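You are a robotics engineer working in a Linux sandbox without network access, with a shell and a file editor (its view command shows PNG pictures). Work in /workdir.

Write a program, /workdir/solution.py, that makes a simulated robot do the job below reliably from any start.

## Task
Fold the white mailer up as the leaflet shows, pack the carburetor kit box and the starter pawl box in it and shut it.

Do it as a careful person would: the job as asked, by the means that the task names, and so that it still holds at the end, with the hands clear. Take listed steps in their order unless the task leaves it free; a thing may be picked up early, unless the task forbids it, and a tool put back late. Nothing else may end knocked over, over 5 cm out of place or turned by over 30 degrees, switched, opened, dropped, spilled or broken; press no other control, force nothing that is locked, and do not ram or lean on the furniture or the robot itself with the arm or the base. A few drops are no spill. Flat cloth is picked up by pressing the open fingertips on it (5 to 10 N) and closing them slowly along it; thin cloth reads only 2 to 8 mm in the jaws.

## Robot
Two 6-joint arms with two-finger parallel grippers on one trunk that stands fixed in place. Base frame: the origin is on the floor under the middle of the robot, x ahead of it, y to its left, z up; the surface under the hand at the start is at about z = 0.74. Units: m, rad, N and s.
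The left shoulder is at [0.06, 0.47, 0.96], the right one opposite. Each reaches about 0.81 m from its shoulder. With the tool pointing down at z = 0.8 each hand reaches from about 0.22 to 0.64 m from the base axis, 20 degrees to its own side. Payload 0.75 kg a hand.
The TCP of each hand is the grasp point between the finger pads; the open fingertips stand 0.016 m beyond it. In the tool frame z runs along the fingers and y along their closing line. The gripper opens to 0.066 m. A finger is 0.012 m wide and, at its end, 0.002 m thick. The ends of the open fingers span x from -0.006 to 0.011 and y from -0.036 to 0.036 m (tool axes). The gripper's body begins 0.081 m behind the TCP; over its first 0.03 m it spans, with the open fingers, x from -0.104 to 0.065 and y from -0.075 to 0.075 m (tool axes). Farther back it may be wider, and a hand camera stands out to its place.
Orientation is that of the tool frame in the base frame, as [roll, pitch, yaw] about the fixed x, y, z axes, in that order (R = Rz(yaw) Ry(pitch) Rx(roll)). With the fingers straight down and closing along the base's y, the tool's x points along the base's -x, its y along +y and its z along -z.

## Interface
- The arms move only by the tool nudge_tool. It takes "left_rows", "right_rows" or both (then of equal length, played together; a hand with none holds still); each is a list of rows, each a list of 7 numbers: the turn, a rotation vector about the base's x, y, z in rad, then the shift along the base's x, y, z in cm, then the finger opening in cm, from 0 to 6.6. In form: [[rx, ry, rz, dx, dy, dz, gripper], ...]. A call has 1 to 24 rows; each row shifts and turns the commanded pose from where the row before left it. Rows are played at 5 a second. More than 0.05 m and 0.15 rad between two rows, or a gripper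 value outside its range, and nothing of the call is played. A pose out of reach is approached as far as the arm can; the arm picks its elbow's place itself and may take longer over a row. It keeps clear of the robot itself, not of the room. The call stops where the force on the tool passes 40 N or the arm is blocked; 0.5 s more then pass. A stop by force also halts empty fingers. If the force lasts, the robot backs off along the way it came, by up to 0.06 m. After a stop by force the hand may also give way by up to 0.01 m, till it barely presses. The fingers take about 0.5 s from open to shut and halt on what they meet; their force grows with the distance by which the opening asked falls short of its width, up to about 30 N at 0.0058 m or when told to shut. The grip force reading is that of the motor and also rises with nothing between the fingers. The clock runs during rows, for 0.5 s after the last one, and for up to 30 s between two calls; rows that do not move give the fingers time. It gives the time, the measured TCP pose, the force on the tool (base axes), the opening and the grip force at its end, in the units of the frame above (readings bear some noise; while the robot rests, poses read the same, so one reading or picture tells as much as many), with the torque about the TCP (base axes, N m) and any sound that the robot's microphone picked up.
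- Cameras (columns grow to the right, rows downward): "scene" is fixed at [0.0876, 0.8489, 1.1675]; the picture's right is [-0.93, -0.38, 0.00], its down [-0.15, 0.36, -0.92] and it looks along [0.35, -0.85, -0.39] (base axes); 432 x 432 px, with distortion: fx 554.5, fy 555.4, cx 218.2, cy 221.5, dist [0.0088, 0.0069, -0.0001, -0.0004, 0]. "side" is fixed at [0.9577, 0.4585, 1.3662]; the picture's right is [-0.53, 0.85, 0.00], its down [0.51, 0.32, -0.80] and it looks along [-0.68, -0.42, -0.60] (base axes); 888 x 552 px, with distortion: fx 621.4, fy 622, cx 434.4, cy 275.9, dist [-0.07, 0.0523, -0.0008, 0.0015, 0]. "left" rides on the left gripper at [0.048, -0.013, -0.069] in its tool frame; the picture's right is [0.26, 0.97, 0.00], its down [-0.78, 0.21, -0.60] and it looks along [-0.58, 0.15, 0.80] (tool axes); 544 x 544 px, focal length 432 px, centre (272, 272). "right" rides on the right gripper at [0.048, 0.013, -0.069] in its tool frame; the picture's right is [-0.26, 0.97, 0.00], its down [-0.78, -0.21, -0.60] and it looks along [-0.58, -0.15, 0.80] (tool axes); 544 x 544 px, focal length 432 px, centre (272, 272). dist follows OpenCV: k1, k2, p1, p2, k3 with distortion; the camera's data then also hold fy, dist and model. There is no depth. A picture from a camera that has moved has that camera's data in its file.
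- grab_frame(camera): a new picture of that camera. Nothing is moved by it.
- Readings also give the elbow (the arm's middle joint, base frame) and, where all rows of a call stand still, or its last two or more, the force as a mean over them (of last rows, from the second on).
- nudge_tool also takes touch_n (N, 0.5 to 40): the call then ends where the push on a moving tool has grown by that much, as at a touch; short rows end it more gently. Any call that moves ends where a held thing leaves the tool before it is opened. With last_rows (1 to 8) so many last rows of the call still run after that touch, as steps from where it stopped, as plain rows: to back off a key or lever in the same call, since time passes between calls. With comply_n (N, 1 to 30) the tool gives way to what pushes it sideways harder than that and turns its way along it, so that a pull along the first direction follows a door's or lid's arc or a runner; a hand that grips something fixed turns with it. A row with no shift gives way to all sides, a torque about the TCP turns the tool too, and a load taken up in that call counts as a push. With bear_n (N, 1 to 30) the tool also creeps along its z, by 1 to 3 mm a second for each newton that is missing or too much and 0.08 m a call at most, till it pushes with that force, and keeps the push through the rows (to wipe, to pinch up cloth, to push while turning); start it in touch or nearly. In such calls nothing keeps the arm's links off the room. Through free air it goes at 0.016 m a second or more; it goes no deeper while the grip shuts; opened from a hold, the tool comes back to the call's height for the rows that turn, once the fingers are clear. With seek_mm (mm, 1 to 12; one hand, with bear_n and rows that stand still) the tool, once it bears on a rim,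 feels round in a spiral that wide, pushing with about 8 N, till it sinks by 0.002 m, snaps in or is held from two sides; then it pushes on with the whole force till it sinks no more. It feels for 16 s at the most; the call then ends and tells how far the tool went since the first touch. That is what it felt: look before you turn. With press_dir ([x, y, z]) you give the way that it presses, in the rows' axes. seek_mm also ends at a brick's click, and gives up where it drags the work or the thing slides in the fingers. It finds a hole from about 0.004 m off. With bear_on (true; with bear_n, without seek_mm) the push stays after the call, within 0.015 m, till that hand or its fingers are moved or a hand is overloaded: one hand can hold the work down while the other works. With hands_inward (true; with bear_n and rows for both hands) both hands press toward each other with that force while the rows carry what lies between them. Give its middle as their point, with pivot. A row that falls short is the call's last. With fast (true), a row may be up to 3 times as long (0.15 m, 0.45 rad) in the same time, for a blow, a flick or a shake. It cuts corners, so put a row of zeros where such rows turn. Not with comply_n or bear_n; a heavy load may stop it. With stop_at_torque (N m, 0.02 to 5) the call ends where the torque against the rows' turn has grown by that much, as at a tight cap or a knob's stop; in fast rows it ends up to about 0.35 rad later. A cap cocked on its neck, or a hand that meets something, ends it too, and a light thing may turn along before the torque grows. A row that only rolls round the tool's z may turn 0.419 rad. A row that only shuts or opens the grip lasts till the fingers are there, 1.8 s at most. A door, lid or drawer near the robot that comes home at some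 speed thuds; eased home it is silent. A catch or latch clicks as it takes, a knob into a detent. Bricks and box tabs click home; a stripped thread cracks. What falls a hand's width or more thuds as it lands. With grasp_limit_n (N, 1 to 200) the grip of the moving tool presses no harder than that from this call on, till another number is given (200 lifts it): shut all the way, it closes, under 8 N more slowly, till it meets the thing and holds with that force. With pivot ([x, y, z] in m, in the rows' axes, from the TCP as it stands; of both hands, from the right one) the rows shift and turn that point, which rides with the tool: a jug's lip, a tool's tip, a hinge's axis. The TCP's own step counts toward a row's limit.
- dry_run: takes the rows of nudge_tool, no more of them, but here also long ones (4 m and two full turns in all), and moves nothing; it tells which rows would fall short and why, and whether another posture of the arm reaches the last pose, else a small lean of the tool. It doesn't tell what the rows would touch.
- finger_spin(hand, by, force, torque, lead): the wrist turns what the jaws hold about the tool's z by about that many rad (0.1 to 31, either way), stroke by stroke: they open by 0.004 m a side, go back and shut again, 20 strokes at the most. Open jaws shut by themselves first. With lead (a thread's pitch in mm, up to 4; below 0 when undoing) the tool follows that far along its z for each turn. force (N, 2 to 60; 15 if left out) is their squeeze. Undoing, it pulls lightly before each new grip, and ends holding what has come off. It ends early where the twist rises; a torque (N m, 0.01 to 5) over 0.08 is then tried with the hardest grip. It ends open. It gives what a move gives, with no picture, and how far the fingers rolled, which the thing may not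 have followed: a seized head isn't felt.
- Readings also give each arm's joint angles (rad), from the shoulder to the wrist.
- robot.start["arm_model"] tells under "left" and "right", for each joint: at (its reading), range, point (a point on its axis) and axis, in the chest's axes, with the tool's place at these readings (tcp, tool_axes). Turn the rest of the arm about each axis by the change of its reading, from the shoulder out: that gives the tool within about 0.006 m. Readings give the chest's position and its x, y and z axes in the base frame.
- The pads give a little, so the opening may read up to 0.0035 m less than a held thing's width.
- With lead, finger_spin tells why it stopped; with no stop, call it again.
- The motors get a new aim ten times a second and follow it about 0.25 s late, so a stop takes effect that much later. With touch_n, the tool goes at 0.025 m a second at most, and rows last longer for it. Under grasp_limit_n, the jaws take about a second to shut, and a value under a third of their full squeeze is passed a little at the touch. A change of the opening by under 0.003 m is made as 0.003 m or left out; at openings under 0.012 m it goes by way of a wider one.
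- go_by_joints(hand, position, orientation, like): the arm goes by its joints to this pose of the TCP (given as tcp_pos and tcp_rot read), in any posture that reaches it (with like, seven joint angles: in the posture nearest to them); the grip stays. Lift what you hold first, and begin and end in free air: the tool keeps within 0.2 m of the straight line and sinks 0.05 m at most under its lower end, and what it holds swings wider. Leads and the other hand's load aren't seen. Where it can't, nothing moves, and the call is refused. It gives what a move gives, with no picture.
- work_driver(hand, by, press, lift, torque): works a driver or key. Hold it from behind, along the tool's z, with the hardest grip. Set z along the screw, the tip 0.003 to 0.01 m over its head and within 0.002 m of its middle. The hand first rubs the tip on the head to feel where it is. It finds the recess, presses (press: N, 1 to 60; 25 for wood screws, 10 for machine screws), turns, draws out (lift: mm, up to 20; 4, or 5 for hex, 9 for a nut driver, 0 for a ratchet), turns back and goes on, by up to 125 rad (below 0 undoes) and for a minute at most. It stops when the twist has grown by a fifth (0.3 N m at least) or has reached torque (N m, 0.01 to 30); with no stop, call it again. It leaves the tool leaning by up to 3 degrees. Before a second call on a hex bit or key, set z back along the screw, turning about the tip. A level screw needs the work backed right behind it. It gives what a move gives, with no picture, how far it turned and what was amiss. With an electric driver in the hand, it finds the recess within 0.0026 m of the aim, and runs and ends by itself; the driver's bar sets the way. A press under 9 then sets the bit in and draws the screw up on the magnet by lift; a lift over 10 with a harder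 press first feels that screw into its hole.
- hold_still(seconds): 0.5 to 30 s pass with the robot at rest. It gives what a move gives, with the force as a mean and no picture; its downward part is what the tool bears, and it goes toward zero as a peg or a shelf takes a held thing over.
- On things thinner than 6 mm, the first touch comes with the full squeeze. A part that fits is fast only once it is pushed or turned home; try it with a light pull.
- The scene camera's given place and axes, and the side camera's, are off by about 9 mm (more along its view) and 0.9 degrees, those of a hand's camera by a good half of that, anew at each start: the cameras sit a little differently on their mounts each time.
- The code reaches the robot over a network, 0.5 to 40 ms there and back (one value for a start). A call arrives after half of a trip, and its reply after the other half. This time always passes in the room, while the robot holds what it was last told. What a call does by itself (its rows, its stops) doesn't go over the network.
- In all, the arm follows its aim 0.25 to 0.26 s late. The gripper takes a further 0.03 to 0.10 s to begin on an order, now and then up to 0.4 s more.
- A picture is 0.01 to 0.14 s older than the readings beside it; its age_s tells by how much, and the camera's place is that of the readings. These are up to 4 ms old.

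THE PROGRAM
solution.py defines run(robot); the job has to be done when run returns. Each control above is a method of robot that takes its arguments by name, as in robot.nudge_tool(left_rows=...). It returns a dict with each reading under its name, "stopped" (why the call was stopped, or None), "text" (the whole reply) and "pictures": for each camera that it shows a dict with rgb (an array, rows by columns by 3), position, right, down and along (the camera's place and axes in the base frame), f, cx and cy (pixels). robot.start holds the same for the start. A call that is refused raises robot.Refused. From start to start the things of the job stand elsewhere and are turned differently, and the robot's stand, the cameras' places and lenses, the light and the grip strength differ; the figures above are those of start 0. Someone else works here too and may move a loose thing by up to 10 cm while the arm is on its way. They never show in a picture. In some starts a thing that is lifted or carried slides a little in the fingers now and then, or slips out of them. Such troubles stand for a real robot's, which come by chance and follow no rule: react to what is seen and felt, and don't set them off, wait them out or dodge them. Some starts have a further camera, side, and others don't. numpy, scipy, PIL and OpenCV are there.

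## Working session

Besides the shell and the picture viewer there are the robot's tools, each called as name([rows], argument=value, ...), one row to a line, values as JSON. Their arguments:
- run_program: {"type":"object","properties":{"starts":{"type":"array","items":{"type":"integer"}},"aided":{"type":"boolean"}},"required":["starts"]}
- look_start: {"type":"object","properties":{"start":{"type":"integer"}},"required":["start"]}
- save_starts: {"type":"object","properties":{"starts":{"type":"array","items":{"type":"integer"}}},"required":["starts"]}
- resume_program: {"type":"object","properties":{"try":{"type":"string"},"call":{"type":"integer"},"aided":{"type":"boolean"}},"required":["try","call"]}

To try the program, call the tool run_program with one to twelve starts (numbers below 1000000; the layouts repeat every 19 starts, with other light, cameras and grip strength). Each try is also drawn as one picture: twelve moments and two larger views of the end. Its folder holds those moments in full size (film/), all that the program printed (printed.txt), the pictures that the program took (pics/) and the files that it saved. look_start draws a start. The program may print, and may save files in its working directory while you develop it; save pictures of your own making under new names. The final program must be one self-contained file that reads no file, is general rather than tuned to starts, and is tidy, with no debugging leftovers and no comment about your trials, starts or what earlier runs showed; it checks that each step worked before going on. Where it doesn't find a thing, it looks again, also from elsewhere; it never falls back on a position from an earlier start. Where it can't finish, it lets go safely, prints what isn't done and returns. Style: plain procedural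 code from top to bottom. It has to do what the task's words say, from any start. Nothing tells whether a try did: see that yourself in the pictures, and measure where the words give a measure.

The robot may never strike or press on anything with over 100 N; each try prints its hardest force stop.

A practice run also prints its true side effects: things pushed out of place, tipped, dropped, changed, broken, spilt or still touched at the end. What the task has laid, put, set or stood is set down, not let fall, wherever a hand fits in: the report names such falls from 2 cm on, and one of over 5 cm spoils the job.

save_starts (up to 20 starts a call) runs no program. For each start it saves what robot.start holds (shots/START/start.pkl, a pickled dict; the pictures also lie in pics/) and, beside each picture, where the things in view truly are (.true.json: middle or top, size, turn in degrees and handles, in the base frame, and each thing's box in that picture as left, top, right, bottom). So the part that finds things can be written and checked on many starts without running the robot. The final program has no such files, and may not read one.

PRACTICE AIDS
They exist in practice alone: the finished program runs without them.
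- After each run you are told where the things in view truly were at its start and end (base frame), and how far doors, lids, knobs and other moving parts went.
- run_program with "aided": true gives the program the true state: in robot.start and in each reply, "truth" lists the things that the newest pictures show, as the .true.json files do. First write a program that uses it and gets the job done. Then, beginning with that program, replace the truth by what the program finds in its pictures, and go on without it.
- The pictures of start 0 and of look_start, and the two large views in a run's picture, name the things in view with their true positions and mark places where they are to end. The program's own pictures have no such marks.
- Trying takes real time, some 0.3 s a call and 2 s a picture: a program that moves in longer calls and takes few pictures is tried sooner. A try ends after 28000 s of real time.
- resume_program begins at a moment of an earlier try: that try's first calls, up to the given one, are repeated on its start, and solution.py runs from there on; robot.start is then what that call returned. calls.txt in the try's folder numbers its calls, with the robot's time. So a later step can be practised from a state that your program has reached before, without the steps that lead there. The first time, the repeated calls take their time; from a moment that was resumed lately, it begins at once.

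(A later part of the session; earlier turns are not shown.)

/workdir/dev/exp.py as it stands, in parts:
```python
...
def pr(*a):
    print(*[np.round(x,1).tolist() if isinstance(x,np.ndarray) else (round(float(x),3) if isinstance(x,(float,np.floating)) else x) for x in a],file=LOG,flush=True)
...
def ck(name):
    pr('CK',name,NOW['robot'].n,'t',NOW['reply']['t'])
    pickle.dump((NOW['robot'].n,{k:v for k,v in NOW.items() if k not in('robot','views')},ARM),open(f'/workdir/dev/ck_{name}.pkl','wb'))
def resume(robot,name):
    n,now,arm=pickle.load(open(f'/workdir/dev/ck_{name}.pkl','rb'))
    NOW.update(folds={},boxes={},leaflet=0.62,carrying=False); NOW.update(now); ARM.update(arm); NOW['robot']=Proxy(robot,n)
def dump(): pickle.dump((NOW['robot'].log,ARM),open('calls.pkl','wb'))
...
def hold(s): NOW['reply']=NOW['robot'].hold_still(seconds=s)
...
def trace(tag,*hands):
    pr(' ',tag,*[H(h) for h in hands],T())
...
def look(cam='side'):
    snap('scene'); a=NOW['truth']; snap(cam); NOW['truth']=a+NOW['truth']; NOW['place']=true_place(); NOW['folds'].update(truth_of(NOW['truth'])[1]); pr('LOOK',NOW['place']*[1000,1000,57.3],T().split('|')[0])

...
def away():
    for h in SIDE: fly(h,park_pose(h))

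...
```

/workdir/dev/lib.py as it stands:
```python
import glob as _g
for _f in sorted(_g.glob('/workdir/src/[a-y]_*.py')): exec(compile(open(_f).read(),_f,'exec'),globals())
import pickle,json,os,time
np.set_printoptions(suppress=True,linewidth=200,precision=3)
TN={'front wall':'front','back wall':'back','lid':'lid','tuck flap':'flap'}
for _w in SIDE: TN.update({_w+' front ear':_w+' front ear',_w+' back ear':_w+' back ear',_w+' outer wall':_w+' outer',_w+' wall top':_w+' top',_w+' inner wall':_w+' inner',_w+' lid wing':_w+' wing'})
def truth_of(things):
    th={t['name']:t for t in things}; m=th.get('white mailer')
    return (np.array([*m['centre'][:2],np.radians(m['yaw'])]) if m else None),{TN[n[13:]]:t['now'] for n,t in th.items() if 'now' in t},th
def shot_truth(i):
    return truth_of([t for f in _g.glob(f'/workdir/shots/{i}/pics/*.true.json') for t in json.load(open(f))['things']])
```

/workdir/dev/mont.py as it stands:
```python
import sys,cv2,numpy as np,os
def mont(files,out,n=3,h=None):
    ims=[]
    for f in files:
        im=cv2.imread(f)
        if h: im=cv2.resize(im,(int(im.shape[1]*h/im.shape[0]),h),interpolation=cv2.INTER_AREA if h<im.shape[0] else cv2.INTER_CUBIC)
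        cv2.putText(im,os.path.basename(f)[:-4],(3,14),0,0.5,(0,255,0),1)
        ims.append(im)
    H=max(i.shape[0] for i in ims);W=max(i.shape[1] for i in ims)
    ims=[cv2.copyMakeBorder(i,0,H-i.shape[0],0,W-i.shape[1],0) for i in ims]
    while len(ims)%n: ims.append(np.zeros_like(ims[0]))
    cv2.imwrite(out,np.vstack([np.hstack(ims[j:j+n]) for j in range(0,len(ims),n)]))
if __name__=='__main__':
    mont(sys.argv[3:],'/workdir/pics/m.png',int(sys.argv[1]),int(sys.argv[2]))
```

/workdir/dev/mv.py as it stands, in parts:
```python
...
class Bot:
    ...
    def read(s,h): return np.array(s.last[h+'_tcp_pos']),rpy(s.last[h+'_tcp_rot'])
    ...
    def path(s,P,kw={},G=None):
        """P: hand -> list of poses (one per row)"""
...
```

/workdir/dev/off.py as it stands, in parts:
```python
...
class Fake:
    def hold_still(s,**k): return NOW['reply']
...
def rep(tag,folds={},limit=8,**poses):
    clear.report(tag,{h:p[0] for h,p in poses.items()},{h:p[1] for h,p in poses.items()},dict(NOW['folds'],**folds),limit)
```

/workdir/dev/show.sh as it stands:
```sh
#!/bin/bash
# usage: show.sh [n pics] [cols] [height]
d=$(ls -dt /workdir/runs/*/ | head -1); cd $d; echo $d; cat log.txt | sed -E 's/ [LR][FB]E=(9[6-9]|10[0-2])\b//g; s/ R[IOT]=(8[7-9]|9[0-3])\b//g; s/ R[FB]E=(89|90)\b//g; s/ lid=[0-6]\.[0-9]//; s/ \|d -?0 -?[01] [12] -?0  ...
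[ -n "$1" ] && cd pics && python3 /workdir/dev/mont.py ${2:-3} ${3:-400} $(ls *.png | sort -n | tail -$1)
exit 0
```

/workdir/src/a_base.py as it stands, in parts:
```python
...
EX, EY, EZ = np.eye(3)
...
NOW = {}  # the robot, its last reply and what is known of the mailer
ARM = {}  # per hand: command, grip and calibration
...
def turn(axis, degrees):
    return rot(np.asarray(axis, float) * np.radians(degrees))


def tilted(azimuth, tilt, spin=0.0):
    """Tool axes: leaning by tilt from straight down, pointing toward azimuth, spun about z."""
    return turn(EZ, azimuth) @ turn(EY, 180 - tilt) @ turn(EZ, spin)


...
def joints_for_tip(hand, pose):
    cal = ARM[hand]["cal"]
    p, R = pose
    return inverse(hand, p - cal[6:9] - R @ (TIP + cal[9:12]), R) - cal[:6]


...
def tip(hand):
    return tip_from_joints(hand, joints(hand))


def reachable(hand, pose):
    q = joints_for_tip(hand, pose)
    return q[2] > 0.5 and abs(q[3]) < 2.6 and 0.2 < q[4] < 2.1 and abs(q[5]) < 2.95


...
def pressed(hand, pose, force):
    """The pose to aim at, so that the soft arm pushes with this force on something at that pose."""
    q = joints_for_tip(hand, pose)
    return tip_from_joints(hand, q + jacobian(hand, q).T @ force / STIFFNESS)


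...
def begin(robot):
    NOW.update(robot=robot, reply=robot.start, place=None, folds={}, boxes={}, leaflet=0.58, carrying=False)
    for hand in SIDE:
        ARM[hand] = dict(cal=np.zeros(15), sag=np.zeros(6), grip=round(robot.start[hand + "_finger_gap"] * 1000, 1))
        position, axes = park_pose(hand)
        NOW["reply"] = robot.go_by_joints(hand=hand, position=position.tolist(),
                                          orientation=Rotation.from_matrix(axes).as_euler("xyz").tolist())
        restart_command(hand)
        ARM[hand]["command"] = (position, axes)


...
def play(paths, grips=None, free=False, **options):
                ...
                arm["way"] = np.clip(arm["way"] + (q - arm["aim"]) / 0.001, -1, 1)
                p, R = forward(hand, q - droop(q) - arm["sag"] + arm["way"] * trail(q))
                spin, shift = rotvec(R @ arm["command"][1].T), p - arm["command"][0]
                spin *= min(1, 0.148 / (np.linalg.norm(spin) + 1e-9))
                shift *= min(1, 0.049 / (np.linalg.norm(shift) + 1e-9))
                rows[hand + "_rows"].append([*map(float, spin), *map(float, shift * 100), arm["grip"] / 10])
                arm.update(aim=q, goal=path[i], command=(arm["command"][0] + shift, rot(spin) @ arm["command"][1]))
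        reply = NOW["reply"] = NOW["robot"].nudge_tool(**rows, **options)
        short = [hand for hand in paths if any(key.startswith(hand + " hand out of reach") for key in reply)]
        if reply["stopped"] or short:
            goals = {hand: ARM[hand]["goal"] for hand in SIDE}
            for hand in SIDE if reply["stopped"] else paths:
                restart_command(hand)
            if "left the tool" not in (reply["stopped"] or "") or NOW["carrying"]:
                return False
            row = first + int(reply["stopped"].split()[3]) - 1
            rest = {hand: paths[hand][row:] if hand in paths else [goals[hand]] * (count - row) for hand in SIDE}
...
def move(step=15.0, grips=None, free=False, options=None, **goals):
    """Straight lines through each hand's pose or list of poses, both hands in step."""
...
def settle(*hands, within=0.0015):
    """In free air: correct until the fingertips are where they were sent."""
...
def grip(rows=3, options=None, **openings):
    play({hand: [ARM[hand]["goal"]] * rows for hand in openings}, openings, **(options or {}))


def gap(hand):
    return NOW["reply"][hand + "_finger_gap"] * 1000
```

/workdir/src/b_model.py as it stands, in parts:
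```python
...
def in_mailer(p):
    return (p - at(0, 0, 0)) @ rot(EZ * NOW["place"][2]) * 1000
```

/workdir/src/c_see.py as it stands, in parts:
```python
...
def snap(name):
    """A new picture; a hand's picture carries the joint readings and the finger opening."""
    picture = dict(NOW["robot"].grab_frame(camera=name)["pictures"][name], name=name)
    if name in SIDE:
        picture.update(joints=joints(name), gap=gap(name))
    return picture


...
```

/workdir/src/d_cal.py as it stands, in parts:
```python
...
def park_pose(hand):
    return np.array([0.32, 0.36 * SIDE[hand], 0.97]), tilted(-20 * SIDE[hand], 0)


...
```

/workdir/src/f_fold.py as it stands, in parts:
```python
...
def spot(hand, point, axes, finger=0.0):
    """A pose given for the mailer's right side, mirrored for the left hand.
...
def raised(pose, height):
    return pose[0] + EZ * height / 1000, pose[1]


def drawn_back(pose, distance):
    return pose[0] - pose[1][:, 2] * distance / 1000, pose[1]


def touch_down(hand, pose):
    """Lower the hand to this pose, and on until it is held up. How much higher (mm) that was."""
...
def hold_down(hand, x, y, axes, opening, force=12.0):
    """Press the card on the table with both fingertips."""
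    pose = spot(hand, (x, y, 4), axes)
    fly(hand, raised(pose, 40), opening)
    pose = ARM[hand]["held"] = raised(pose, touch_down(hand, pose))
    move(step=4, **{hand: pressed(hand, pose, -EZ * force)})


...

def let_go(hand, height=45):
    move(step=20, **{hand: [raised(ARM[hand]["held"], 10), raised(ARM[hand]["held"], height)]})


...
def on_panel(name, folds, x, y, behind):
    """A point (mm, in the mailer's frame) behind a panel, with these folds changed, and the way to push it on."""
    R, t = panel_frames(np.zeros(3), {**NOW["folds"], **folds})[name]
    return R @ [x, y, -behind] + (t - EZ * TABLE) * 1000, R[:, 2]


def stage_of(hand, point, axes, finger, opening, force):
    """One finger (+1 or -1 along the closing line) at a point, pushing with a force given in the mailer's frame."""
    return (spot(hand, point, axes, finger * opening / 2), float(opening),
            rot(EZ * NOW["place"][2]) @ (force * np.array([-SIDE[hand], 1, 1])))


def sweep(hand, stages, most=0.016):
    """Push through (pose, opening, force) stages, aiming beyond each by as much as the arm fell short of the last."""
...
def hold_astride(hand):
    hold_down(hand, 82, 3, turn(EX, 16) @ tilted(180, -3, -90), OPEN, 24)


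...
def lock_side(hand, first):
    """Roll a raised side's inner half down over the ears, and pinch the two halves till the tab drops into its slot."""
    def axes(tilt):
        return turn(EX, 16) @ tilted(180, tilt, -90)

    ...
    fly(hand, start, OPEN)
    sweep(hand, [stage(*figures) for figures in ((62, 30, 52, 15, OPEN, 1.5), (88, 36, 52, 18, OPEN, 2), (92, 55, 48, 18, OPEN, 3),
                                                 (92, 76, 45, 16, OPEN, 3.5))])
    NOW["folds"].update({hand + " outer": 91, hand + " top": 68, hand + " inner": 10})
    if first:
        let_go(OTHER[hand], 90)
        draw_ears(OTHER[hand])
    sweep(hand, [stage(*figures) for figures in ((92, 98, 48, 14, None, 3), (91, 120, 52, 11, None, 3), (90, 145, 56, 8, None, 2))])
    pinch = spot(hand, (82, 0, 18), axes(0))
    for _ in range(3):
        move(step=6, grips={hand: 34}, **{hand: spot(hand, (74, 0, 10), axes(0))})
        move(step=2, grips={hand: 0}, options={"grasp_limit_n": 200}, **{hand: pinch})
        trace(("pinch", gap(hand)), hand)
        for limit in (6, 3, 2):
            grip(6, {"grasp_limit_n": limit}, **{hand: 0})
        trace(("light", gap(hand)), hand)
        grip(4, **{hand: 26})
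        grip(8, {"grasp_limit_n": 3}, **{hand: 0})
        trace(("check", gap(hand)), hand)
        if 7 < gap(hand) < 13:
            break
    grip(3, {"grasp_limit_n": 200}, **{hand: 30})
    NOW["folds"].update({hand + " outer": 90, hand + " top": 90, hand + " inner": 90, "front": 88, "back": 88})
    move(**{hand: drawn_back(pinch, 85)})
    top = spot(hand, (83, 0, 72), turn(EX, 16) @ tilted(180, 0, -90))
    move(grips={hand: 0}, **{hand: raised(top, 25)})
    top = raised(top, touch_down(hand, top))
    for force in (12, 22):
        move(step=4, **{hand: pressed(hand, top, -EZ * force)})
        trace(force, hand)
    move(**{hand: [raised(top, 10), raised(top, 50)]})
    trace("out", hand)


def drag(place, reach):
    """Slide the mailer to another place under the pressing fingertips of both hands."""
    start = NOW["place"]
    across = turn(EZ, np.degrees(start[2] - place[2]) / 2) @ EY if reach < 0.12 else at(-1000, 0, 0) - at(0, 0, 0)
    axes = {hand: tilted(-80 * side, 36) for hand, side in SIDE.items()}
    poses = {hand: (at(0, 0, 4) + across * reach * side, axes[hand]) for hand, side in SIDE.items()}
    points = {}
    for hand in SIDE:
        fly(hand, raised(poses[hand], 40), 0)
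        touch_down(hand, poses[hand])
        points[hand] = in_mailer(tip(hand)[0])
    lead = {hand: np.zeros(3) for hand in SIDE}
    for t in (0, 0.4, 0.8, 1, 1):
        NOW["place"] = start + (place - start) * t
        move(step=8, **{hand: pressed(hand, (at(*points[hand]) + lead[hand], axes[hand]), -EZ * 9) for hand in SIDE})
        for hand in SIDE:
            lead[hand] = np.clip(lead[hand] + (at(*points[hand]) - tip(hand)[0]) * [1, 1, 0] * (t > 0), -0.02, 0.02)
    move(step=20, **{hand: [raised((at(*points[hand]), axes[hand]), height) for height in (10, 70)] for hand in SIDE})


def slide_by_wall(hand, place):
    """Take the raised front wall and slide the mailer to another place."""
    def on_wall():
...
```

```bash
cd /workdir; python3 - <<'E'
s=open('src/f_fold.py').read()
s=s.replace("hold_down(hand, 82, 3, turn(EX, 16)","hold_down(hand, 94, 3, turn(EX, 16)")
a=s.index('    pinch = spot(hand, (82, 0, 18), axes(0))'); b=s.index('def drag(')
s=s[:a]+'''    NOW["folds"].update({hand + " outer": 90, hand + " top": 90, hand + " inner": 90, "front": 88, "back": 88})
    clicks = NOW["clicks"]
    for attempt in range(4):
        if attempt:
            move(grips={hand: 50}, **{hand: drawn_back(spot(hand, (74, 0, 20), axes(0)), 70)})
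            move(step=10, **{hand: spot(hand, (72, 0, 20), axes(0))})
        for _ in range(3):
            move(step=6, grips={hand: 34}, options={"grasp_limit_n": 200}, **{hand: spot(hand, (74, 0, 11), axes(0))})
            move(step=2.5, grips={hand: 0}, **{hand: spot(hand, (82, 0, 16), axes(0))})
            trace(("pinch", gap(hand)), hand)
            if gap(hand) < 13:
                break
        pinch = tip(hand)[0], ARM[hand]["goal"][1]
        move(step=3, **{hand: pressed(hand, pinch, -EZ * 9)})
        trace(("down", gap(hand)), hand)
        for limit in (10, 6, 3, 2):
            grip(5, {"grasp_limit_n": limit}, **{hand: 0})
            trace((limit, gap(hand)), hand)
        grip(3, {"grasp_limit_n": 200}, **{hand: 30})
        move(**{hand: drawn_back(spot(hand, (82, 0, 16), axes(0)), 85)})
        top = spot(hand, (83, 0, 72), axes(0))
        move(grips={hand: 0}, **{hand: raised(top, 25)})
        top = raised(top, touch_down(hand, top))
        for force in (12, 22):
            move(step=4, **{hand: pressed(hand, top, -EZ * force)})
            trace(force, hand)
        move(**{hand: [raised(top, 10), raised(top, 30)]})
        if NOW["clicks"] > clicks:
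            break
    move(**{hand: raised(top, 50)})
    trace("out", hand)


'''+s[b:]
open('src/f_fold.py','w').write(s)
s=open('src/a_base.py').read()
s=s.replace('leaflet=0.58, carrying=False)','leaflet=0.58, carrying=False,\n               clicks=0)')
s=s.replace('''        short = [hand for hand in paths if any(''','''        NOW["clicks"] += "click" in reply["text"]
        short = [hand for hand in paths if any(''')
open('src/a_base.py','w').write(s)
s=open('dev/exp.py').read()
s=s.replace("leaflet=0.62,carrying=False)","leaflet=0.62,carrying=False,clicks=0)")
open('dev/exp.py','w').write(s)
E
cat > solution.py <<'E'
import sys
sys.path.insert(0,'/workdir/dev')
from exp import *
def run(robot):
    resume(robot,'rleft')
    hold_astride('right'); lock_side('left',False); let_go('right',90); away(); look(); ck('s8')
E
```

```text
(no output)
```

resume_program(try="046_start15", call=313, aided=true)

```text
start 15: the program ran to its end; ended at 638 s after 41 calls; force stops 0; side effects: none; picture: runs/047_start15/film.png
truly, at the start (base frame, m): white mailer middle [0.347, -0.027, 0.741], turned -86.0 degrees; carburetor kit box middle [0.329, 0.338, 0.749], turned 42.0 degrees; white mailer inside top [0.351, -0.026, 0.743], turned -86.0 degrees; starter pawl box middle [0.292, -0.367, 0.75], turned -39.0 degrees; white mailer right wall top middle [0.358, -0.187, 0.741], turned to -0.0 degrees (shut 90.0, open 0.0); white mailer right outer wall middle [0.356, -0.149, 0.741], turned to -0.0 degrees (shut 90.0, open 0.0); white mailer right inner wall middle [0.361, -0.224, 0.741], turned to -0.0 degrees (shut 90.0, open 0.0); white mailer right back ear middle [0.439, -0.128, 0.741], turned to 0.0 degrees (shut 90.0, open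 0.0); white mailer right front ear middle [0.27, -0.14, 0.741], turned to -0.0 degrees (shut 90.0, open 0.0); white mailer right lid wing middle [0.523, -0.117, 0.741], turned to 0.0 degrees (shut 90.0, open 0.0); white mailer left wall top middle [0.335, 0.134, 0.741], turned to -0.0 degrees (shut 90.0, open 0.0); white mailer left inner wall middle [0.333, 0.171, 0.741], turned to -0.0 degrees (shut 90.0, open 0.0); white mailer left outer wall middle [0.338, 0.096, 0.741], turned to -0.0 degrees (shut 90.0, open 0.0); white mailer back wall middle [0.433, -0.02, 0.741], turned to -0.0 degrees (shut 90.0, open 0.0); white mailer left front ear middle [0.255, 0.075, 0.741], turned to -0.0 degrees (shut 90.0, open 0.0); white mailer front wall middle [0.261, -0.033, 0.741], turned to 0.0 degrees (shut 90.0, open 0.0)
truly, at the end (base frame, m): white mailer middle [0.375, -0.007, 0.741], turned -95.0 degrees; carburetor kit box middle [0.329, 0.338, 0.749], turned 42.0 degrees; white mailer inside top [0.379, -0.008, 0.743], turned -95.0 degrees; starter pawl box middle [0.292, -0.367, 0.75], turned -39.0 degrees; white mailer right lid wing middle [0.414, -0.114, 0.86], turned to 1.2 degrees (shut 90.0, open 0.0); white mailer left lid wing middle [0.433, 0.09, 0.86], turned to 0.1 degrees (shut 90.0, open 0.0); white mailer right wall top middle [0.367, -0.092, 0.81], turned to 92.7 degrees (shut 90.0, open 0.0); white mailer left wall top middle [0.383, 0.077, 0.81], turned to 93.4 degrees (shut 90.0, open 0.0); white mailer right outer wall middle [0.367, -0.096, 0.776], turned to 89.6 degrees (shut 90.0, open 0.0); white mailer right front ear middle [0.338, -0.089, 0.775], turned to 89.5 degrees (shut 90.0, open 0.0); white mailer right inner wall middle [0.368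, -0.088, 0.777], turned to 86.7 degrees (shut 90.0, open 0.0); white mailer right back ear middle [0.396, -0.095, 0.775], turned to 89.5 degrees (shut 90.0, open 0.0); white mailer left front ear middle [0.354, 0.08, 0.775], turned to 89.5 degrees (shut 90.0, open 0.0); white mailer left outer wall middle [0.384, 0.081, 0.776], turned to 89.6 degrees (shut 90.0, open 0.0); white mailer left inner wall middle [0.383, 0.074, 0.776], turned to 86.0 degrees (shut 90.0, open 0.0); white mailer left back ear middle [0.412, 0.075, 0.775], turned to 89.5 degrees (shut 90.0, open 0.0)
truly, parts that move: white mailer right wall top turns from 90 (shut) to 0 (open) degrees: -0 at the start, -0 to 92.8 on the way, 92.7 at the end; white mailer right outer wall turns from 90 (shut) to 0 (open) degrees: -0 at the start, -0 to 89.6 on the way, 89.6 at the end; white mailer right inner wall turns from 90 (shut) to 0 (open) degrees: -0 at the start, -0 to 86.7 on the way, 86.7 at the end; white mailer right back ear turns from 90 (shut) to 0 (open) degrees: 0 at the start, 0 to 89.5 on the way, 89.5 at the end; white mailer right front ear turns from 90 (shut) to 0 (open) degrees: -0 at the start, -0 to 89.5 on the way, 89.5 at the end; white mailer right lid wing turns from 90 (shut) to 0 (open) degrees: 0 at the start, 0 to 1.2 on the way, 1.2 at the end; white mailer left wall top turns from 90 (shut) to 0 (open) degrees: -0 at the start, -0 to 99 on the way, 93.4 at the end; white mailer left inner wall turns from 90 (shut) to 0 (open) degrees: -0 at the start, -0 to 111.3 on the way, 86 at the end
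```

```bash
cd /workdir; dev/show.sh 2 2 450
```

```text
/workdir/runs/047_start15/
  66 l:(-152,1,110.3) e(-2,-0,-3) F[-4,-4,0] LT=31 front=90 LO=63 back=89 |d -2 2 1 -1 t0
  66 l:(-93,0,109.6) e(-3,-1,-3) F[-4,-4,0] LT=36 LO=87 LFE=95 LBE=92 front=90 |d -2 2 1 -1 t0
  66 l:(-74,2,91.5) e(-2,1,-2) F[-6,-4,2] LI=7 LT=53 LO=90 LFE=95 LBE=92 |d -2 2 1 -1 t0
  66 l:(-70,2,75.7) e(0,1,0) F[-5,-3,4] LT=68 LI=10 LO=90 LFE=95 LBE=92 |d -2 2 1 -1 t0
  66 l:(-69,1,54.8) e(-1,0,-0) F[-5,-4,3] LT=92 LI=10 LO=90 LFE=95 LBE=92 front=90 |d -2 2 1 -1 t0
  61 l:(-69,3,42.4) e(-0,0,1) F[-4,-5,4] LT=99 LI=20 LO=90 LFE=95 LBE=92 front=90 |d -2 2 1 -1 t0
  43 l:(-71,2,24.9) e(1,1,1) F[-4,-3,3] LI=46 LO=90 LFE=95 LT=99 LBE=92 front=90 back=89 |d -2 2 1 -1 t0
   TIGHT left ['lock_side:301'] 8
  ('pinch', 8.1) l:(-84,1,13.2) e(-2,1,-3) F[10,7,-9] LO=90 LI=111 LFE=90 LBE=90 LT=69 front=90 back=89 |d -0 2 2 -1 t0
  ('down', 8.1) l:(-84,1,12.7) e(7,6,11) F[5,2,13] LO=90 LI=111 LFE=90 LBE=90 LT=69 front=90 back=89 |d -0 2 1 -1 t0
  (10, 8.6) l:(-84,1,12.1) e(7,6,10) F[4,2,11] LO=90 LI=106 LFE=90 LBE=90 LT=75 front=90 back=89 |d -0 2 1 -1 t0
  (6, 8.9) l:(-84,1,10.5) e(7,5,9) F[4,2,8] LO=90 LI=101 LFE=90 LBE=90 LT=79 front=90 back=89 |d -0 2 1 -1 t0
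SOUND ['heard: click']
  (3, 9.2) l:(-84,-0,8.5) e(7,4,7) F[6,4,6] LO=90 LI=100 LFE=90 LBE=90 LT=80 front=89 back=89 |d -0 2 1 -1 t0
  (2, 9.2) l:(-84,-0,8.2) e(6,4,6) F[6,3,6] LO=90 LI=100 LFE=90 LBE=90 LT=80 front=89 back=89 |d -0 2 1 -1 t0
  12 l:(-83,1,72.7) e(7,8,15) F[1,1,13] LT=91 LI=89 LO=90 LFE=89 LBE=89 front=89 |d -0 2 1 0 t0
  22 l:(-83,1,72.4) e(14,14,28) F[4,3,21] LT=93 LI=86 LO=90 LFE=89 LBE=89 front=89 |d -0 2 1 0 t0
  out l:(-86,3,124.3) e(-3,3,1) F[0,1,-5] LT=93 LI=86 LO=90 front=89 LFE=90 |d -0 2 1 0 t0
LOOK [366.8, -5.2, -95.2] LT=93 LFE=90 LO=90 LI=86 LBE=90 
CK s8 354 t 637.7
```

```bash
cd /workdir; python3 - <<'E'
import json,glob
for i in range(19):
    th={t['name']:t for f in glob.glob(f'shots/{i}/pics/*.true.json') for t in json.load(open(f))['things']}
    print(i,*[f"{n[:4]} {th[n]['centre'][0]:.2f},{th[n]['centre'][1]:.2f},{th[n]['yaw']:.0f}" if n in th else '-' for n in('white mailer','carburetor kit box','starter pawl box')],sep=' | ')
print(th['carburetor kit box'],th['starter pawl box'],[n for n in th if 'mailer' not in n])
E
```

```text
0 | whit 0.30,0.09,-75 | carb 0.37,0.38,40 | star 0.34,-0.19,-77
1 | whit 0.36,-0.09,-108 | carb 0.43,0.24,173 | star 0.58,-0.31,-151
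2 | whit 0.37,0.07,-55 | carb 0.29,0.37,-50 | star 0.34,-0.33,4
3 | whit 0.33,0.04,-57 | carb 0.30,0.36,-120 | star 0.44,-0.21,-9
4 | whit 0.27,-0.04,-69 | carb 0.37,0.22,-21 | star 0.39,-0.34,124
5 | whit 0.43,0.20,147 | carb 0.28,0.42,-74 | star 0.51,-0.08,118
6 | whit 0.32,-0.06,-63 | carb 0.32,0.26,113 | star 0.30,-0.41,29
7 | whit 0.42,-0.14,-111 | carb 0.41,0.22,97 | star 0.35,-0.48,-130
8 | whit 0.34,0.11,-97 | carb 0.32,0.44,-125 | star 0.36,-0.21,37
9 | whit 0.35,-0.04,-107 | carb 0.31,0.19,53 | star 0.45,-0.24,-144
10 | whit 0.40,0.08,-57 | carb 0.39,0.34,-95 | star 0.29,-0.16,96
11 | whit 0.33,-0.05,-61 | carb 0.36,0.25,-94 | star 0.30,-0.36,-132
12 | whit 0.24,-0.08,-80 | carb 0.30,0.22,136 | star 0.35,-0.35,171
13 | whit 0.38,-0.11,-115 | carb 0.36,0.28,-26 | star 0.40,-0.33,-90
14 | whit 0.41,0.09,152 | carb 0.35,0.37,-75 | star 0.37,-0.27,48
15 | whit 0.35,-0.03,-86 | carb 0.33,0.34,42 | star 0.29,-0.37,-39
16 | whit 0.31,0.01,-117 | carb 0.38,0.29,94 | star 0.34,-0.31,2
17 | whit 0.35,-0.11,-99 | carb 0.34,0.27,25 | star 0.47,-0.36,-77
18 | whit 0.42,-0.00,139 | carb 0.37,0.30,-136 | star 0.40,-0.41,-46
{'name': 'carburetor kit box', 'centre': [0.368, 0.304, 0.749], 'size': [0.085, 0.052, 0.018], 'yaw': -136.0, 'tilt': 0, 'foot_top_z': [0.74, 0.758], 'box': [405, 61, 499, 184]} {'name': 'starter pawl box', 'centre': [0.395, -0.408, 0.75], 'size': [0.065, 0.042, 0.02], 'yaw': -46.0, 'tilt': 0, 'foot_top_z': [0.74, 0.76]} ['carburetor kit box', 'starter pawl box']
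```

```bash
cd /workdir; cat > src/g_pack.py <<'E'


# ---------------------------------------------------------------- packing

def box_grasps(hand, box, lean=17.0, side=0.0):
    """The poses across a box's width that this hand reaches, leaning along the box."""
    poses = [(np.array([*box["middle"][:2], TABLE + box["size"][2] - 0.0125]),
              rot(EZ * (box["yaw"] + way * np.pi / 2)) @ turn(EX, lean) @ tilted(180, side, -90)) for way in (1, -1)]
    return sorted((pose for pose in poses if reachable(hand, pose) and reachable(hand, raised(pose, 50))),
                  key=lambda pose: abs(joints_for_tip(hand, pose)[5]))


def pack(name, hand, x):
    box = NOW["boxes"].pop(name)
    width = box["size"][1] * 1000
    grasp = box_grasps(hand, box)[0]
    fly(hand, raised(grasp, 50), OPEN)
    move(free=True, **{hand: raised(grasp, 22)})
    settle(hand)
    move(step=8, **{hand: grasp})
    grip(options={"grasp_limit_n": 10}, **{hand: 0})
    trace(gap(hand), hand)
    NOW["carrying"] = True
    move(step=12, **{hand: raised(grasp, 45)})
    axes = turn(EX, 17) @ tilted(180, -4, -90)
    rest = box["size"][2] * 1000 - 8.5
    fly(hand, spot(hand, (x, -25, rest + 100), axes))
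    move(free=True, step=10, **{hand: spot(hand, (x, 1, rest + 80), axes)})
    settle(hand)
    trace(gap(hand), hand)
    move(step=10, **{hand: [spot(hand, (x, 3, rest + z), axes) for z in (60, 8)]})
    move(step=3, **{hand: spot(hand, (x, 3, rest - 1), axes)})
    trace(gap(hand), hand)
    NOW["carrying"] = False
    grip(4, {"grasp_limit_n": 200}, **{hand: width + 7})
    move(step=12, **{hand: [spot(hand, (x, 3, rest + 30), axes), spot(hand, (x, -3, rest + 75), axes), spot(hand, (x, -25, rest + 100), axes)]})
    trace("out", hand)


# ---------------------------------------------------------------- the lid

def hold_inside(hand):
    hold_down(hand, 96, 16, turn(EX, 27) @ tilted(180, -3, -90), OPEN, 24)


def fold_flap(hand):
    """Take the tuck flap from the side and roll the hand about its crease."""
    def on_flap(angle, out=0.0):
        point, _ = on_panel("flap", {"flap": angle}, 54 + out, 220.1 + 40, 0)
        return spot(hand, point, turn(EX, NOW["folds"]["lid"] + angle) @ tilted(180, 88, 0))

    fly(hand, on_flap(0, 60), 40)
    move(free=True, step=10, **{hand: on_flap(0)})
    grip(**{hand: 0})
    trace(gap(hand), hand)
    for angles in ((15, 30), (45, 60), (75, 90), (105, 120), (135, 150)):
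        move(step=6, **{hand: [on_flap(angle) for angle in angles]})
        trace(gap(hand), hand)
    NOW["reply"] = NOW["robot"].hold_still(seconds=4)
    move(step=10, **{hand: [on_flap(angle) for angle in (130, 105, 80)]})
    grip(**{hand: 30})
    move(**{hand: on_flap(80, 70)})
    NOW["folds"]["flap"] = 80
    trace("out", hand)


def fold_wing(hand):
    """Sweep a lid wing in with one finger, then pinch it flat on the lid, so that it springs back to square."""
    def stage(angle, reach, behind, spare, force):
        point, way = on_panel("right wing", {"right wing": angle}, 77 + reach, 172, behind)
        opening = (on_panel("lid", {}, 60, 172, spare)[0] - point)[1]
        return stage_of(hand, point, tilted(177, 76), 1, np.clip(opening, 14 * (angle < 170), OPEN), way * force)

    start, opening, _ = stage(-8, 46, 22, 0, 0)
    fly(hand, drawn_back(start, 50), opening)
    move(free=True, **{hand: start})
    sweep(hand, [stage(*figures) for figures in ((15, 48, 6, 18, 3), (45, 48, 4, 18, 3), (75, 47, 3, 18, 2.5), (100, 46, 3, 10, 2.5),
                                                 (125, 44, 3, 4, 2), (150, 40, 3, 2, 1))])
    last = stage(178, 36, 3, 2, 0)
    move(step=6, grips={hand: 0}, **{hand: last[0]})
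    NOW["reply"] = NOW["robot"].hold_still(seconds=3)
    trace("pinch", hand)
    for pose, opening, _ in (stage(140, 42, 5, 14, 0), stage(100, 50, 8, 18, 0)):
        move(step=10, grips={hand: opening}, **{hand: pose})
    move(**{hand: drawn_back(pose, 75)})
    NOW["folds"][hand + " wing"] = 95
    trace("out", hand)
E
cat >> dev/exp.py <<'E'
BOXN={'carb':'carburetor kit box','pawl':'starter pawl box'}
def true_boxes():
    th=truth_of(NOW['truth'])[2]
    for k,n in BOXN.items():
        if n in th: NOW['boxes'][k]=dict(middle=np.array(th[n]['centre'])+[*NOW['toff'][:2],0],yaw=np.radians(th[n]['yaw']),size=np.array(th[n]['size']))
def B():
    th=truth_of(NOW['truth'])[2]
    return ' '.join(f"{k}{np.round(in_mailer(np.array(th[n]['centre'])+[*NOW['toff'][:2],0])).tolist()} y{th[n]['yaw']-np.degrees(NOW['place'][2]):.0f} t{th[n]['tilt']}" for k,n in BOXN.items() if n in th)
E
cat > dev/d2.py <<'E'
from off import *
FO={'back':89,'front':89,'lid':4,**{f'{h} {w}':90 for h in SIDE for w in('front ear','back ear','outer','top','inner')}}
start(0.36,0,-90,FO)
NOW['boxes']={'carb':dict(middle=np.array([.329,.338,.749]),yaw=.73,size=np.array([.085,.052,.018])),'pawl':dict(middle=np.array([.292,-.367,.75]),yaw=-.68,size=np.array([.065,.042,.02]))}
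_mv=lib.move
def mv(*a,**k):
    r=_mv(*a,**k)
    for h in SIDE:
        if h in k: print(h[0],np.round(in_mailer(ARM[h]['goal'][0])),end=' '); rep('',{},8,**{g:(ARM[g]['goal'],ARM[g]['grip']) for g in SIDE})
    return r
lib.move=mv
lib.hold_inside('left'); lib.fold_flap('right'); lib.fold_wing('right')
E
python3 dev/d2.py
```

```text
l [-96.  16.   4.]  lq[1.7 -0.7 0.7 -1.5] rq[2.0 -0.0 1.3 0.1] l.rail/left top=0 l.rail/left inner=0 l.rail/left outer=1 l.rail/left front ear=2 l.rail/front=6 l.f+/front=7
l [-96.  16.   4.]  lq[1.7 -0.7 0.7 -1.5] rq[2.0 -0.0 1.3 0.1] l.rail/left top=0 l.rail/left inner=0 l.rail/left outer=1 l.rail/left front ear=2 l.rail/front=6 l.f+/front=7
r [ 54.  45. 210.]  lq[1.7 -0.7 0.7 -1.5] rq[1.9 2.0 1.2 -2.6] l.rail/left top=0 l.rail/left inner=0 l.rail/left outer=1 l.rail/left front ear=2 l.rail/front=6 l.f+/front=7 r.cam/right wing=7
   JOINTS right ['mv:7'] [1.9, 2.0, 1.2, -3.1] [2.0, 2.0, 1.2, 3.1]
r [ 54.  26. 203.]  lq[1.7 -0.7 0.7 -1.5] rq[2.0 2.0 1.2 3.1] l.rail/left top=0 l.rail/left inner=0 l.rail/left outer=1 l.rail/left front ear=2 r.f-/flap=5 l.rail/front=6 r.cam/right wing=6
   JOINTS right ['mv:7'] [2.0, 2.1, 1.2, 2.5] [2.1, 2.1, 1.2, 3.0]
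r [ 54.  12. 188.]  lq[1.7 -0.7 0.7 -1.5] rq[2.1 2.1 1.2 2.5] l.rail/left top=0 l.rail/left inner=0 l.rail/left outer=1 l.rail/left front ear=2 r.cam/right wing=6 l.rail/front=6 l.f+/front=7
r [ 54.   8. 168.]  lq[1.7 -0.7 0.7 -1.5] rq[2.1 2.1 1.3 1.9] l.rail/left top=0 l.rail/left inner=0 l.rail/left outer=1 l.rail/left front ear=2 r.cam/right wing=5 l.rail/front=6 l.f+/front=7
r [ 54.  14. 148.]  lq[1.7 -0.7 0.7 -1.5] rq[2.0 2.1 1.3 1.3] r.f+/right wing=-1 l.rail/left top=0 l.rail/left inner=0 l.rail/left outer=1 l.rail/left front ear=2 r.cam/right wing=4 l.rail/front=6
r [ 54.  29. 134.]  lq[1.7 -0.7 0.7 -1.5] rq[1.9 2.1 1.4 0.8] r.f+/right wing=-13 l.rail/left top=0 l.rail/left inner=0 l.rail/left outer=1 l.rail/left front ear=2 r.f+/lid=2 r.cam/right wing=4
r [ 54.   8. 175.]  lq[1.7 -0.7 0.7 -1.5] rq[2.1 2.1 1.3 2.1] l.rail/left top=0 l.rail/left inner=0 l.rail/left outer=1 l.rail/left front ear=2 r.cam/right wing=5 l.rail/front=6 l.f+/front=7
r [124.   8. 175.]  lq[1.7 -0.7 0.7 -1.5] rq[2.2 2.0 1.4 2.1] l.rail/left top=0 l.rail/left inner=0 l.rail/left outer=1 l.rail/left front ear=2 l.rail/front=6 l.f+/front=7
r [120.  85. 123.]  lq[1.7 -0.7 0.7 -1.5] rq[1.9 1.8 1.1 -2.5] l.rail/left top=0 l.rail/left inner=0 l.rail/left outer=1 l.rail/left front ear=2 l.rail/front=6 l.f+/front=7
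r [126.  56. 121.]  lq[1.7 -0.7 0.7 -1.5] rq[2.0 1.8 1.1 -2.6] l.rail/left top=0 l.rail/left inner=0 l.rail/left outer=1 l.rail/left front ear=2 r.f+/right wing=5 l.rail/front=6 l.f+/front=7
r [115.  43. 120.]  lq[1.7 -0.7 0.7 -1.5] rq[2.0 1.9 1.1 -2.6] l.rail/left top=0 l.rail/left inner=0 l.rail/left outer=1 l.rail/left front ear=2 l.rail/front=6 l.f+/front=7
r [ 94.  37. 119.]  lq[1.7 -0.7 0.7 -1.5] rq[2.0 1.9 1.1 -2.6] l.rail/left top=0 l.rail/left inner=0 l.rail/left outer=1 l.rail/left front ear=2 l.rail/front=6 l.f+/front=7
r [ 73.  32. 119.]  lq[1.7 -0.7 0.7 -1.5] rq[2.0 2.0 1.1 -2.6] l.rail/left top=0 l.rail/left inner=0 l.rail/left outer=1 l.rail/left front ear=2 l.rail/front=6 l.f+/front=7 r.f-/lid=8
r [ 55.  33. 120.]  lq[1.7 -0.7 0.7 -1.5] rq[2.0 2.0 1.0 -2.6] l.rail/left top=0 l.rail/left inner=0 l.rail/left outer=1 l.rail/left front ear=2 r.f-/lid=2 r.f-/right wing=3 l.rail/front=6
r [ 45.  40. 121.]  lq[1.7 -0.7 0.7 -1.5] rq[1.9 2.0 1.0 -2.6] r.rail/right wing=-5 r.f-/lid=0 l.rail/left top=0 l.rail/left inner=0 l.rail/left outer=1 r.f-/right wing=1 l.rail/left front ear=2
r [ 41.  49. 122.]  lq[1.7 -0.7 0.7 -1.5] rq[1.9 2.0 1.0 -2.6] r.rail/right wing=-8 r.f-/lid=-3 r.f-/right wing=-2 r.f+/lid=-0 l.rail/left top=0 l.rail/left inner=0 l.rail/left outer=1
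r [ 49.  42. 120.]  lq[1.7 -0.7 0.7 -1.5] rq[1.9 2.0 1.0 -2.6] r.rail/right wing=-0 l.rail/left top=0 l.rail/left inner=0 l.rail/left outer=1 l.rail/left front ear=2 l.rail/front=6 l.f+/front=7
r [ 78.  32. 119.]  lq[1.7 -0.7 0.7 -1.5] rq[2.0 2.0 1.1 -2.6] l.rail/left top=0 l.rail/left inner=0 l.rail/left outer=1 l.rail/left front ear=2 l.rail/front=6 l.f+/front=7
r [151.  29. 137.]  lq[1.7 -0.7 0.7 -1.5] rq[2.2 1.8 1.2 -2.6] l.rail/left top=0 l.rail/left inner=0 l.rail/left outer=1 l.rail/left front ear=2 l.rail/front=6 l.f+/front=7
```

```bash
cd /workdir; sed -i 's/hold_down(hand, 96, 16, turn(EX, 27)/hold_down(hand, 96, 11, turn(EX, 25)/; s/@ tilted(180, 88, 0))/@ tilted(180, 88, 180))/; s/54 + out, 220.1 + 40, 0/55 + out, 220.1 + 42, 0/' src/g_pack.py
cat > solution.py <<'E'
import sys
sys.path.insert(0,'/workdir/dev')
from exp import *
def run(robot):
    resume(robot,'s8')
    NOW['boxes']={'carb':dict(middle=np.array([.329,.338,.749])+[*NOW['toff'][:2],0],yaw=np.radians(42),size=np.array([.085,.052,.018])),'pawl':dict(middle=np.array([.292,-.367,.75])+[*NOW['toff'][:2],0],yaw=np.radians(-39),size=np.array([.065,.042,.02]))}
    pack('carb','left',27); pr(B()); fly('left',park_pose('left'))
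    pack('pawl','right',33); pr(B()); snap('right'); fly('right',park_pose('right')); look(); pr(B()); ck('s9')
    hold_inside('left'); trace('hold','left'); fold_flap('right'); look(); ck('s10')
    fold_wing('right'); look(); ck('s11')
E
```

```text
(no output)
```

resume_program(try="047_start15", call=354, aided=true)

```text
start 15: the program ran to its end; ended at 778 s after 69 calls; force stops 0; side effects: parts mailer is still touched; picture: runs/048_start15/film.png
truly, at the start (base frame, m): white mailer middle [0.347, -0.027, 0.741], turned -86.0 degrees; carburetor kit box middle [0.329, 0.338, 0.749], turned 42.0 degrees; white mailer inside top [0.351, -0.026, 0.743], turned -86.0 degrees; starter pawl box middle [0.292, -0.367, 0.75], turned -39.0 degrees; white mailer right wall top middle [0.358, -0.187, 0.741], turned to -0.0 degrees (shut 90.0, open 0.0); white mailer right outer wall middle [0.356, -0.149, 0.741], turned to -0.0 degrees (shut 90.0, open 0.0); white mailer right inner wall middle [0.361, -0.224, 0.741], turned to -0.0 degrees (shut 90.0, open 0.0); white mailer right back ear middle [0.439, -0.128, 0.741], turned to 0.0 degrees (shut 90.0, open 0.0); white mailer right front ear middle [0.27, -0.14, 0.741], turned to -0.0 degrees (shut 90.0, open 0.0); white mailer right lid wing middle [0.523, -0.117, 0.741], turned to 0.0 degrees (shut 90.0, open 0.0); white mailer left wall top middle [0.335, 0.134, 0.741], turned to -0.0 degrees (shut 90.0, open 0.0); white mailer left inner wall middle [0.333, 0.171, 0.741], turned to -0.0 degrees (shut 90.0, open 0.0); white mailer left outer wall middle [0.338, 0.096, 0.741], turned to -0.0 degrees (shut 90.0, open 0.0); white mailer back wall middle [0.433, -0.02,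 0.741], turned to -0.0 degrees (shut 90.0, open 0.0); white mailer left front ear middle [0.255, 0.075, 0.741], turned to -0.0 degrees (shut 90.0, open 0.0); white mailer front wall middle [0.261, -0.033, 0.741], turned to 0.0 degrees (shut 90.0, open 0.0)
truly, at the end (base frame, m): white mailer middle [0.375, -0.008, 0.741], turned -96.0 degrees; white mailer left outer wall middle [0.385, 0.08, 0.776], turned to 89.6 degrees (shut 90.0, open 0.0); white mailer left inner wall middle [0.384, 0.073, 0.777], turned to 86.3 degrees (shut 90.0, open 0.0); white mailer left front ear middle [0.355, 0.08, 0.775], turned to 89.5 degrees (shut 90.0, open 0.0); white mailer left wall top middle [0.384, 0.077, 0.81], turned to 93.1 degrees (shut 90.0, open 0.0); white mailer right lid wing middle [0.392, -0.083, 0.859], turned to 99.1 degrees (shut 90.0, open 0.0); white mailer left lid wing middle [0.436, 0.089, 0.86], turned to 0.1 degrees (shut 90.0, open 0.0); white mailer right wall top middle [0.366, -0.092, 0.81], turned to 92.4 degrees (shut 90.0, open 0.0); white mailer front wall middle [0.323, -0.002, 0.776], turned to 89.5 degrees (shut 90.0, open 0.0); white mailer back wall middle [0.427, -0.013, 0.776], turned to 89.2 degrees (shut 90.0, open 0.0); white mailer right back ear middle [0.395, -0.095, 0.775], turned to 89.4 degrees (shut 90.0, open 0.0); white mailer right outer wall middle [0.365, -0.096, 0.776], turned to 89.6 degrees (shut 90.0, open 0.0); white mailer right inner wall middle [0.366, -0.089, 0.777], turned to 87.0 degrees (shut 90.0, open 0.0); white mailer lid middle [0.425, -0.013, 0.86], turned to 3.6 degrees (shut 90.0, open 0.0); white mailer tuck flap middle [0.392, -0.009, 0.914], turned to 80.3 degrees (shut 90.0, open 0.0); leaflet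 middle [0.779, -0.001, 0.873], turned -88.0 degrees
truly, parts that move: white mailer right wall top turns from 90 (shut) to 0 (open) degrees: -0 at the start, -0 to 92.8 on the way, 92.4 at the end; white mailer right outer wall turns from 90 (shut) to 0 (open) degrees: -0 at the start, -0 to 89.6 on the way, 89.6 at the end; white mailer right inner wall turns from 90 (shut) to 0 (open) degrees: -0 at the start, -0 to 87 on the way, 87 at the end; white mailer right back ear turns from 90 (shut) to 0 (open) degrees: 0 at the start, 0 to 89.5 on the way, 89.4 at the end; white mailer right front ear turns from 90 (shut) to 0 (open) degrees: -0 at the start, -0 to -0 on the way, -0 at the end; white mailer right lid wing turns from 90 (shut) to 0 (open) degrees: 0 at the start, -18.7 to 172 on the way, 99.1 at the end; white mailer left wall top turns from 90 (shut) to 0 (open) degrees: -0 at the start, -0 to 99 on the way, 93.1 at the end; white mailer left inner wall turns from 90 (shut) to 0 (open) degrees: -0 at the start, -0 to 111.3 on the way, 86.3 at the end
```

```bash
cd /workdir; sed -i 's/s\/ R\[IOT\]=(8\[7-9\]|9\[0-3\])\\b\/\/g; s\/ R\[FB\]E=(89|90)\\b\/\/g/s\/ [LR][IOT]=(8[6-9]|9[0-3])\\b\/\/g; s\/ [LR][FB]E=(89|90)\\b\/\/g; s\/ (front|back)=(89|90)\\b\/\/g/' dev/show.sh; cat dev/show.sh | head -3 | tail -1;  dev/show.sh 7 4 330
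```

```text
d=$(ls -dt /workdir/runs/*/ | head -1); cd $d; echo $d; cat log.txt | sed -E 's/ [LR][FB]E=(9[6-9]|10[0-2])\b//g; s/ [LR][IOT]=(8[6-9]|9[0-3])\b//g; s/ [LR][FB]E=(89|90)\b//g; s/ (front|back)=(89|90)\b//g; s/ lid=[0-6]\.[0-9]//; s/ \|d -?0 -?[01] [12] -?0 t0//'
/workdir/runs/048_start15/
  51.0 l:(-341,-75,6.6) e(-1,2,1) F[0,-3,0]
  51.0 l:(-26,0,90.1) e(1,-1,1) F[8,6,-2] |d -0 2 1 -1 t0
  51.0 l:(-29,3,11.0) e(-2,0,3) F[-5,-3,6] |d -0 2 1 -1 t0
  out l:(-27,-25,111.4) e(-0,0,2) F[8,5,-1] |d -1 2 1 -1 t0
carb[-31.0, 6.0, 12.0] y271 t0 pawl[366.0, -50.0, 10.0] y56 t0
  41.0 r:(366,-53,6.4) e(0,-2,-1) F[1,-2,1] |d -1 2 1 -1 t0
  41.0 r:(32,1,91.2) e(-1,0,-0) F[7,-5,2] |d -1 2 1 -1 t0
  41.0 r:(36,3,10.2) e(3,-0,-0) F[0,-1,3] |d -1 2 1 -1 t0
  out r:(35,-26,112.7) e(2,-1,1) F[-8,5,-3] |d 1 1 1 0 t0
carb[-30.0, 5.0, 12.0] y272 t0 pawl[36.0, 0.0, 13.0] y269 t0
LOOK [367.8, -6.2, -95.2] 
carb[-31.0, 4.0, 12.0] y272 t0 pawl[35.0, -1.0, 13.0] y269 t0
CK s9 387 t 711.9
  hold l:(-99,12,5.2) e(15,16,20) F[9,7,14] |d 3 2 1 0 t0
  1.9 r:(55,49,214.6) e(-0,1,3) F[6,-5,6] |d 2 2 1 0 t0
  2.2 r:(54,24,208.2) e(-1,-3,3) F[0,2,-1] flap=28 |d 2 2 2 0 t0
  1.9 r:(54,10,189.8) e(-1,-2,1) F[2,0,4] flap=59 back=88 |d 2 2 2 0 t0
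  1.9 r:(54,5,167.0) e(-1,-3,-1) F[6,-5,4] flap=89 back=88 |d 2 2 2 1 t0
  1.9 r:(54,11,144.4) e(-1,-3,-3) F[3,-4,4] flap=118 lid=6 |d 2 2 1 1 t0
  1.9 r:(54,26,128.8) e(-1,-4,-4) F[1,-5,2] RW=-19 flap=147 lid=7 |d 1 2 2 1 t0
  out r:(125,10,176.1) e(-0,2,1) F[-2,4,-5] RW=-7 flap=80 |d 1 3 1 1 t0
LOOK [370.8, -7.2, -94.2] RW=-7 flap=80 
CK s10 408 t 755.2
  25 r:(121,50,120.6) e(1,4,0) F[-1,6,-6] RW=15 back=91
  49 r:(116,41,120.2) e(5,5,0) F[1,7,-5] RW=34 back=91 |d 0 -2 1 -1 t0
  62 r:(92,34,118.9) e(2,2,-0) F[4,-5,4] RW=76 lid=8 back=91 |d 0 -3 1 -1 t0
  56 r:(75,34,119.1) e(3,4,-1) F[5,-3,2] RW=103 lid=6 flap=80 |d 0 -3 1 -1 t0
  42 r:(56,32,119.8) e(1,0,-1) F[5,-4,3] RW=130 flap=80 |d 0 -3 1 -1 t0
  25 r:(44,39,119.7) e(-1,-1,-1) F[5,-5,4] RW=152 flap=80 |d 0 -3 1 -1 t0
  pinch r:(44,48,119.6) e(3,1,-2) F[7,-6,4] RW=172 flap=80 back=88 |d -1 -4 2 -2 t0
  out r:(149,30,136.9) e(-1,3,0) F[-2,5,-5] RW=99 |d -1 -4 1 -2 t0
LOOK [366.8, -6.2, -96.2] RW=99 
CK s11 423 t 778.4
```

```bash
cd /workdir; cat >> src/g_pack.py <<'E'


def shut_lid(hand):
    """Take the lid by its front crease, squeeze the flap in, and lead it down behind the front wall."""
    def stage(lid, flap, spare, along, down):
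        folds = {"lid": lid, "flap": flap}
        on_lid, way = on_panel("lid", folds, 25, 220.1 - 24, 1.4 + spare)
        on_flap, _ = on_panel("flap", folds, 25, 220.1 + 24, 1.4 + spare)
        axes = turn(EX, NOW["folds"]["back"] + lid + flap / 2 - 180) @ tilted(180, 42, 0)
        return stage_of(hand, on_lid, axes, -1, np.linalg.norm(on_lid - on_flap), way * down + np.cross(EX, way) * along)

    def on_top(lid, lean, opening, force):
        point, way = on_panel("lid", {"lid": lid}, 20, 220.1 - 20, 5)
        return stage_of(hand, point, turn(EX, lean) @ tilted(180, 38, 0), -1, opening, way * force)

    def push(stages):
        for pose, opening, force in stages:
            move(step=6, grips={hand: opening}, **{hand: (pressed(hand, pose, force)[0], pose[1])})
            trace(round(opening), hand)

    lid, flap = NOW["folds"]["lid"], NOW["folds"]["flap"]
    start, opening, _ = stage(lid, flap, 8, 0, 0)
    fly(hand, drawn_back(start, 55), opening)
    move(free=True, step=10, **{hand: start})
    push([stage(lid, 100, 0, 2, 0), stage(lid + 3, 118, 0, 6, 1)]
         + [stage(angle, 120, 0, along, 3) for angle, along in ((18, 8), (32, 7), (45, 4), (57, 3), (68, 2))])
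    push([on_top(70, 30, 45, 3), on_top(78, 15, OPEN, 4), on_top(88, 0, OPEN, 6), on_top(90, 0, OPEN, 15)])
    NOW["reply"] = NOW["robot"].hold_still(seconds=3)
    move(step=8, **{hand: [raised(on_top(90, 0, OPEN, 0)[0], height) for height in (10, 80)]})
    trace("out", hand)
E
sed -i 's/^def let_go(hand, height=45):/def let_go(hand, height=45):/' src/f_fold.py
cat > solution.py <<'E'
import sys
sys.path.insert(0,'/workdir/dev')
from exp import *
def run(robot):
    resume(robot,'s11')
    p=ARM['left']['held']; move(step=12,left=[raised(p,8),drawn_back(raised(p,8),85)]); fly('left',park_pose('left'))
    hold_inside('right'); trace('hold','right'); fold_wing('left')
    p=ARM['right']['held']; move(step=12,right=[raised(p,8),drawn_back(raised(p,8),85)]); away(); look(); ck('s12')
    shut_lid('right'); away(); look(); hold(10); look(); ck('s13')
E
```

```text
(no output)
```

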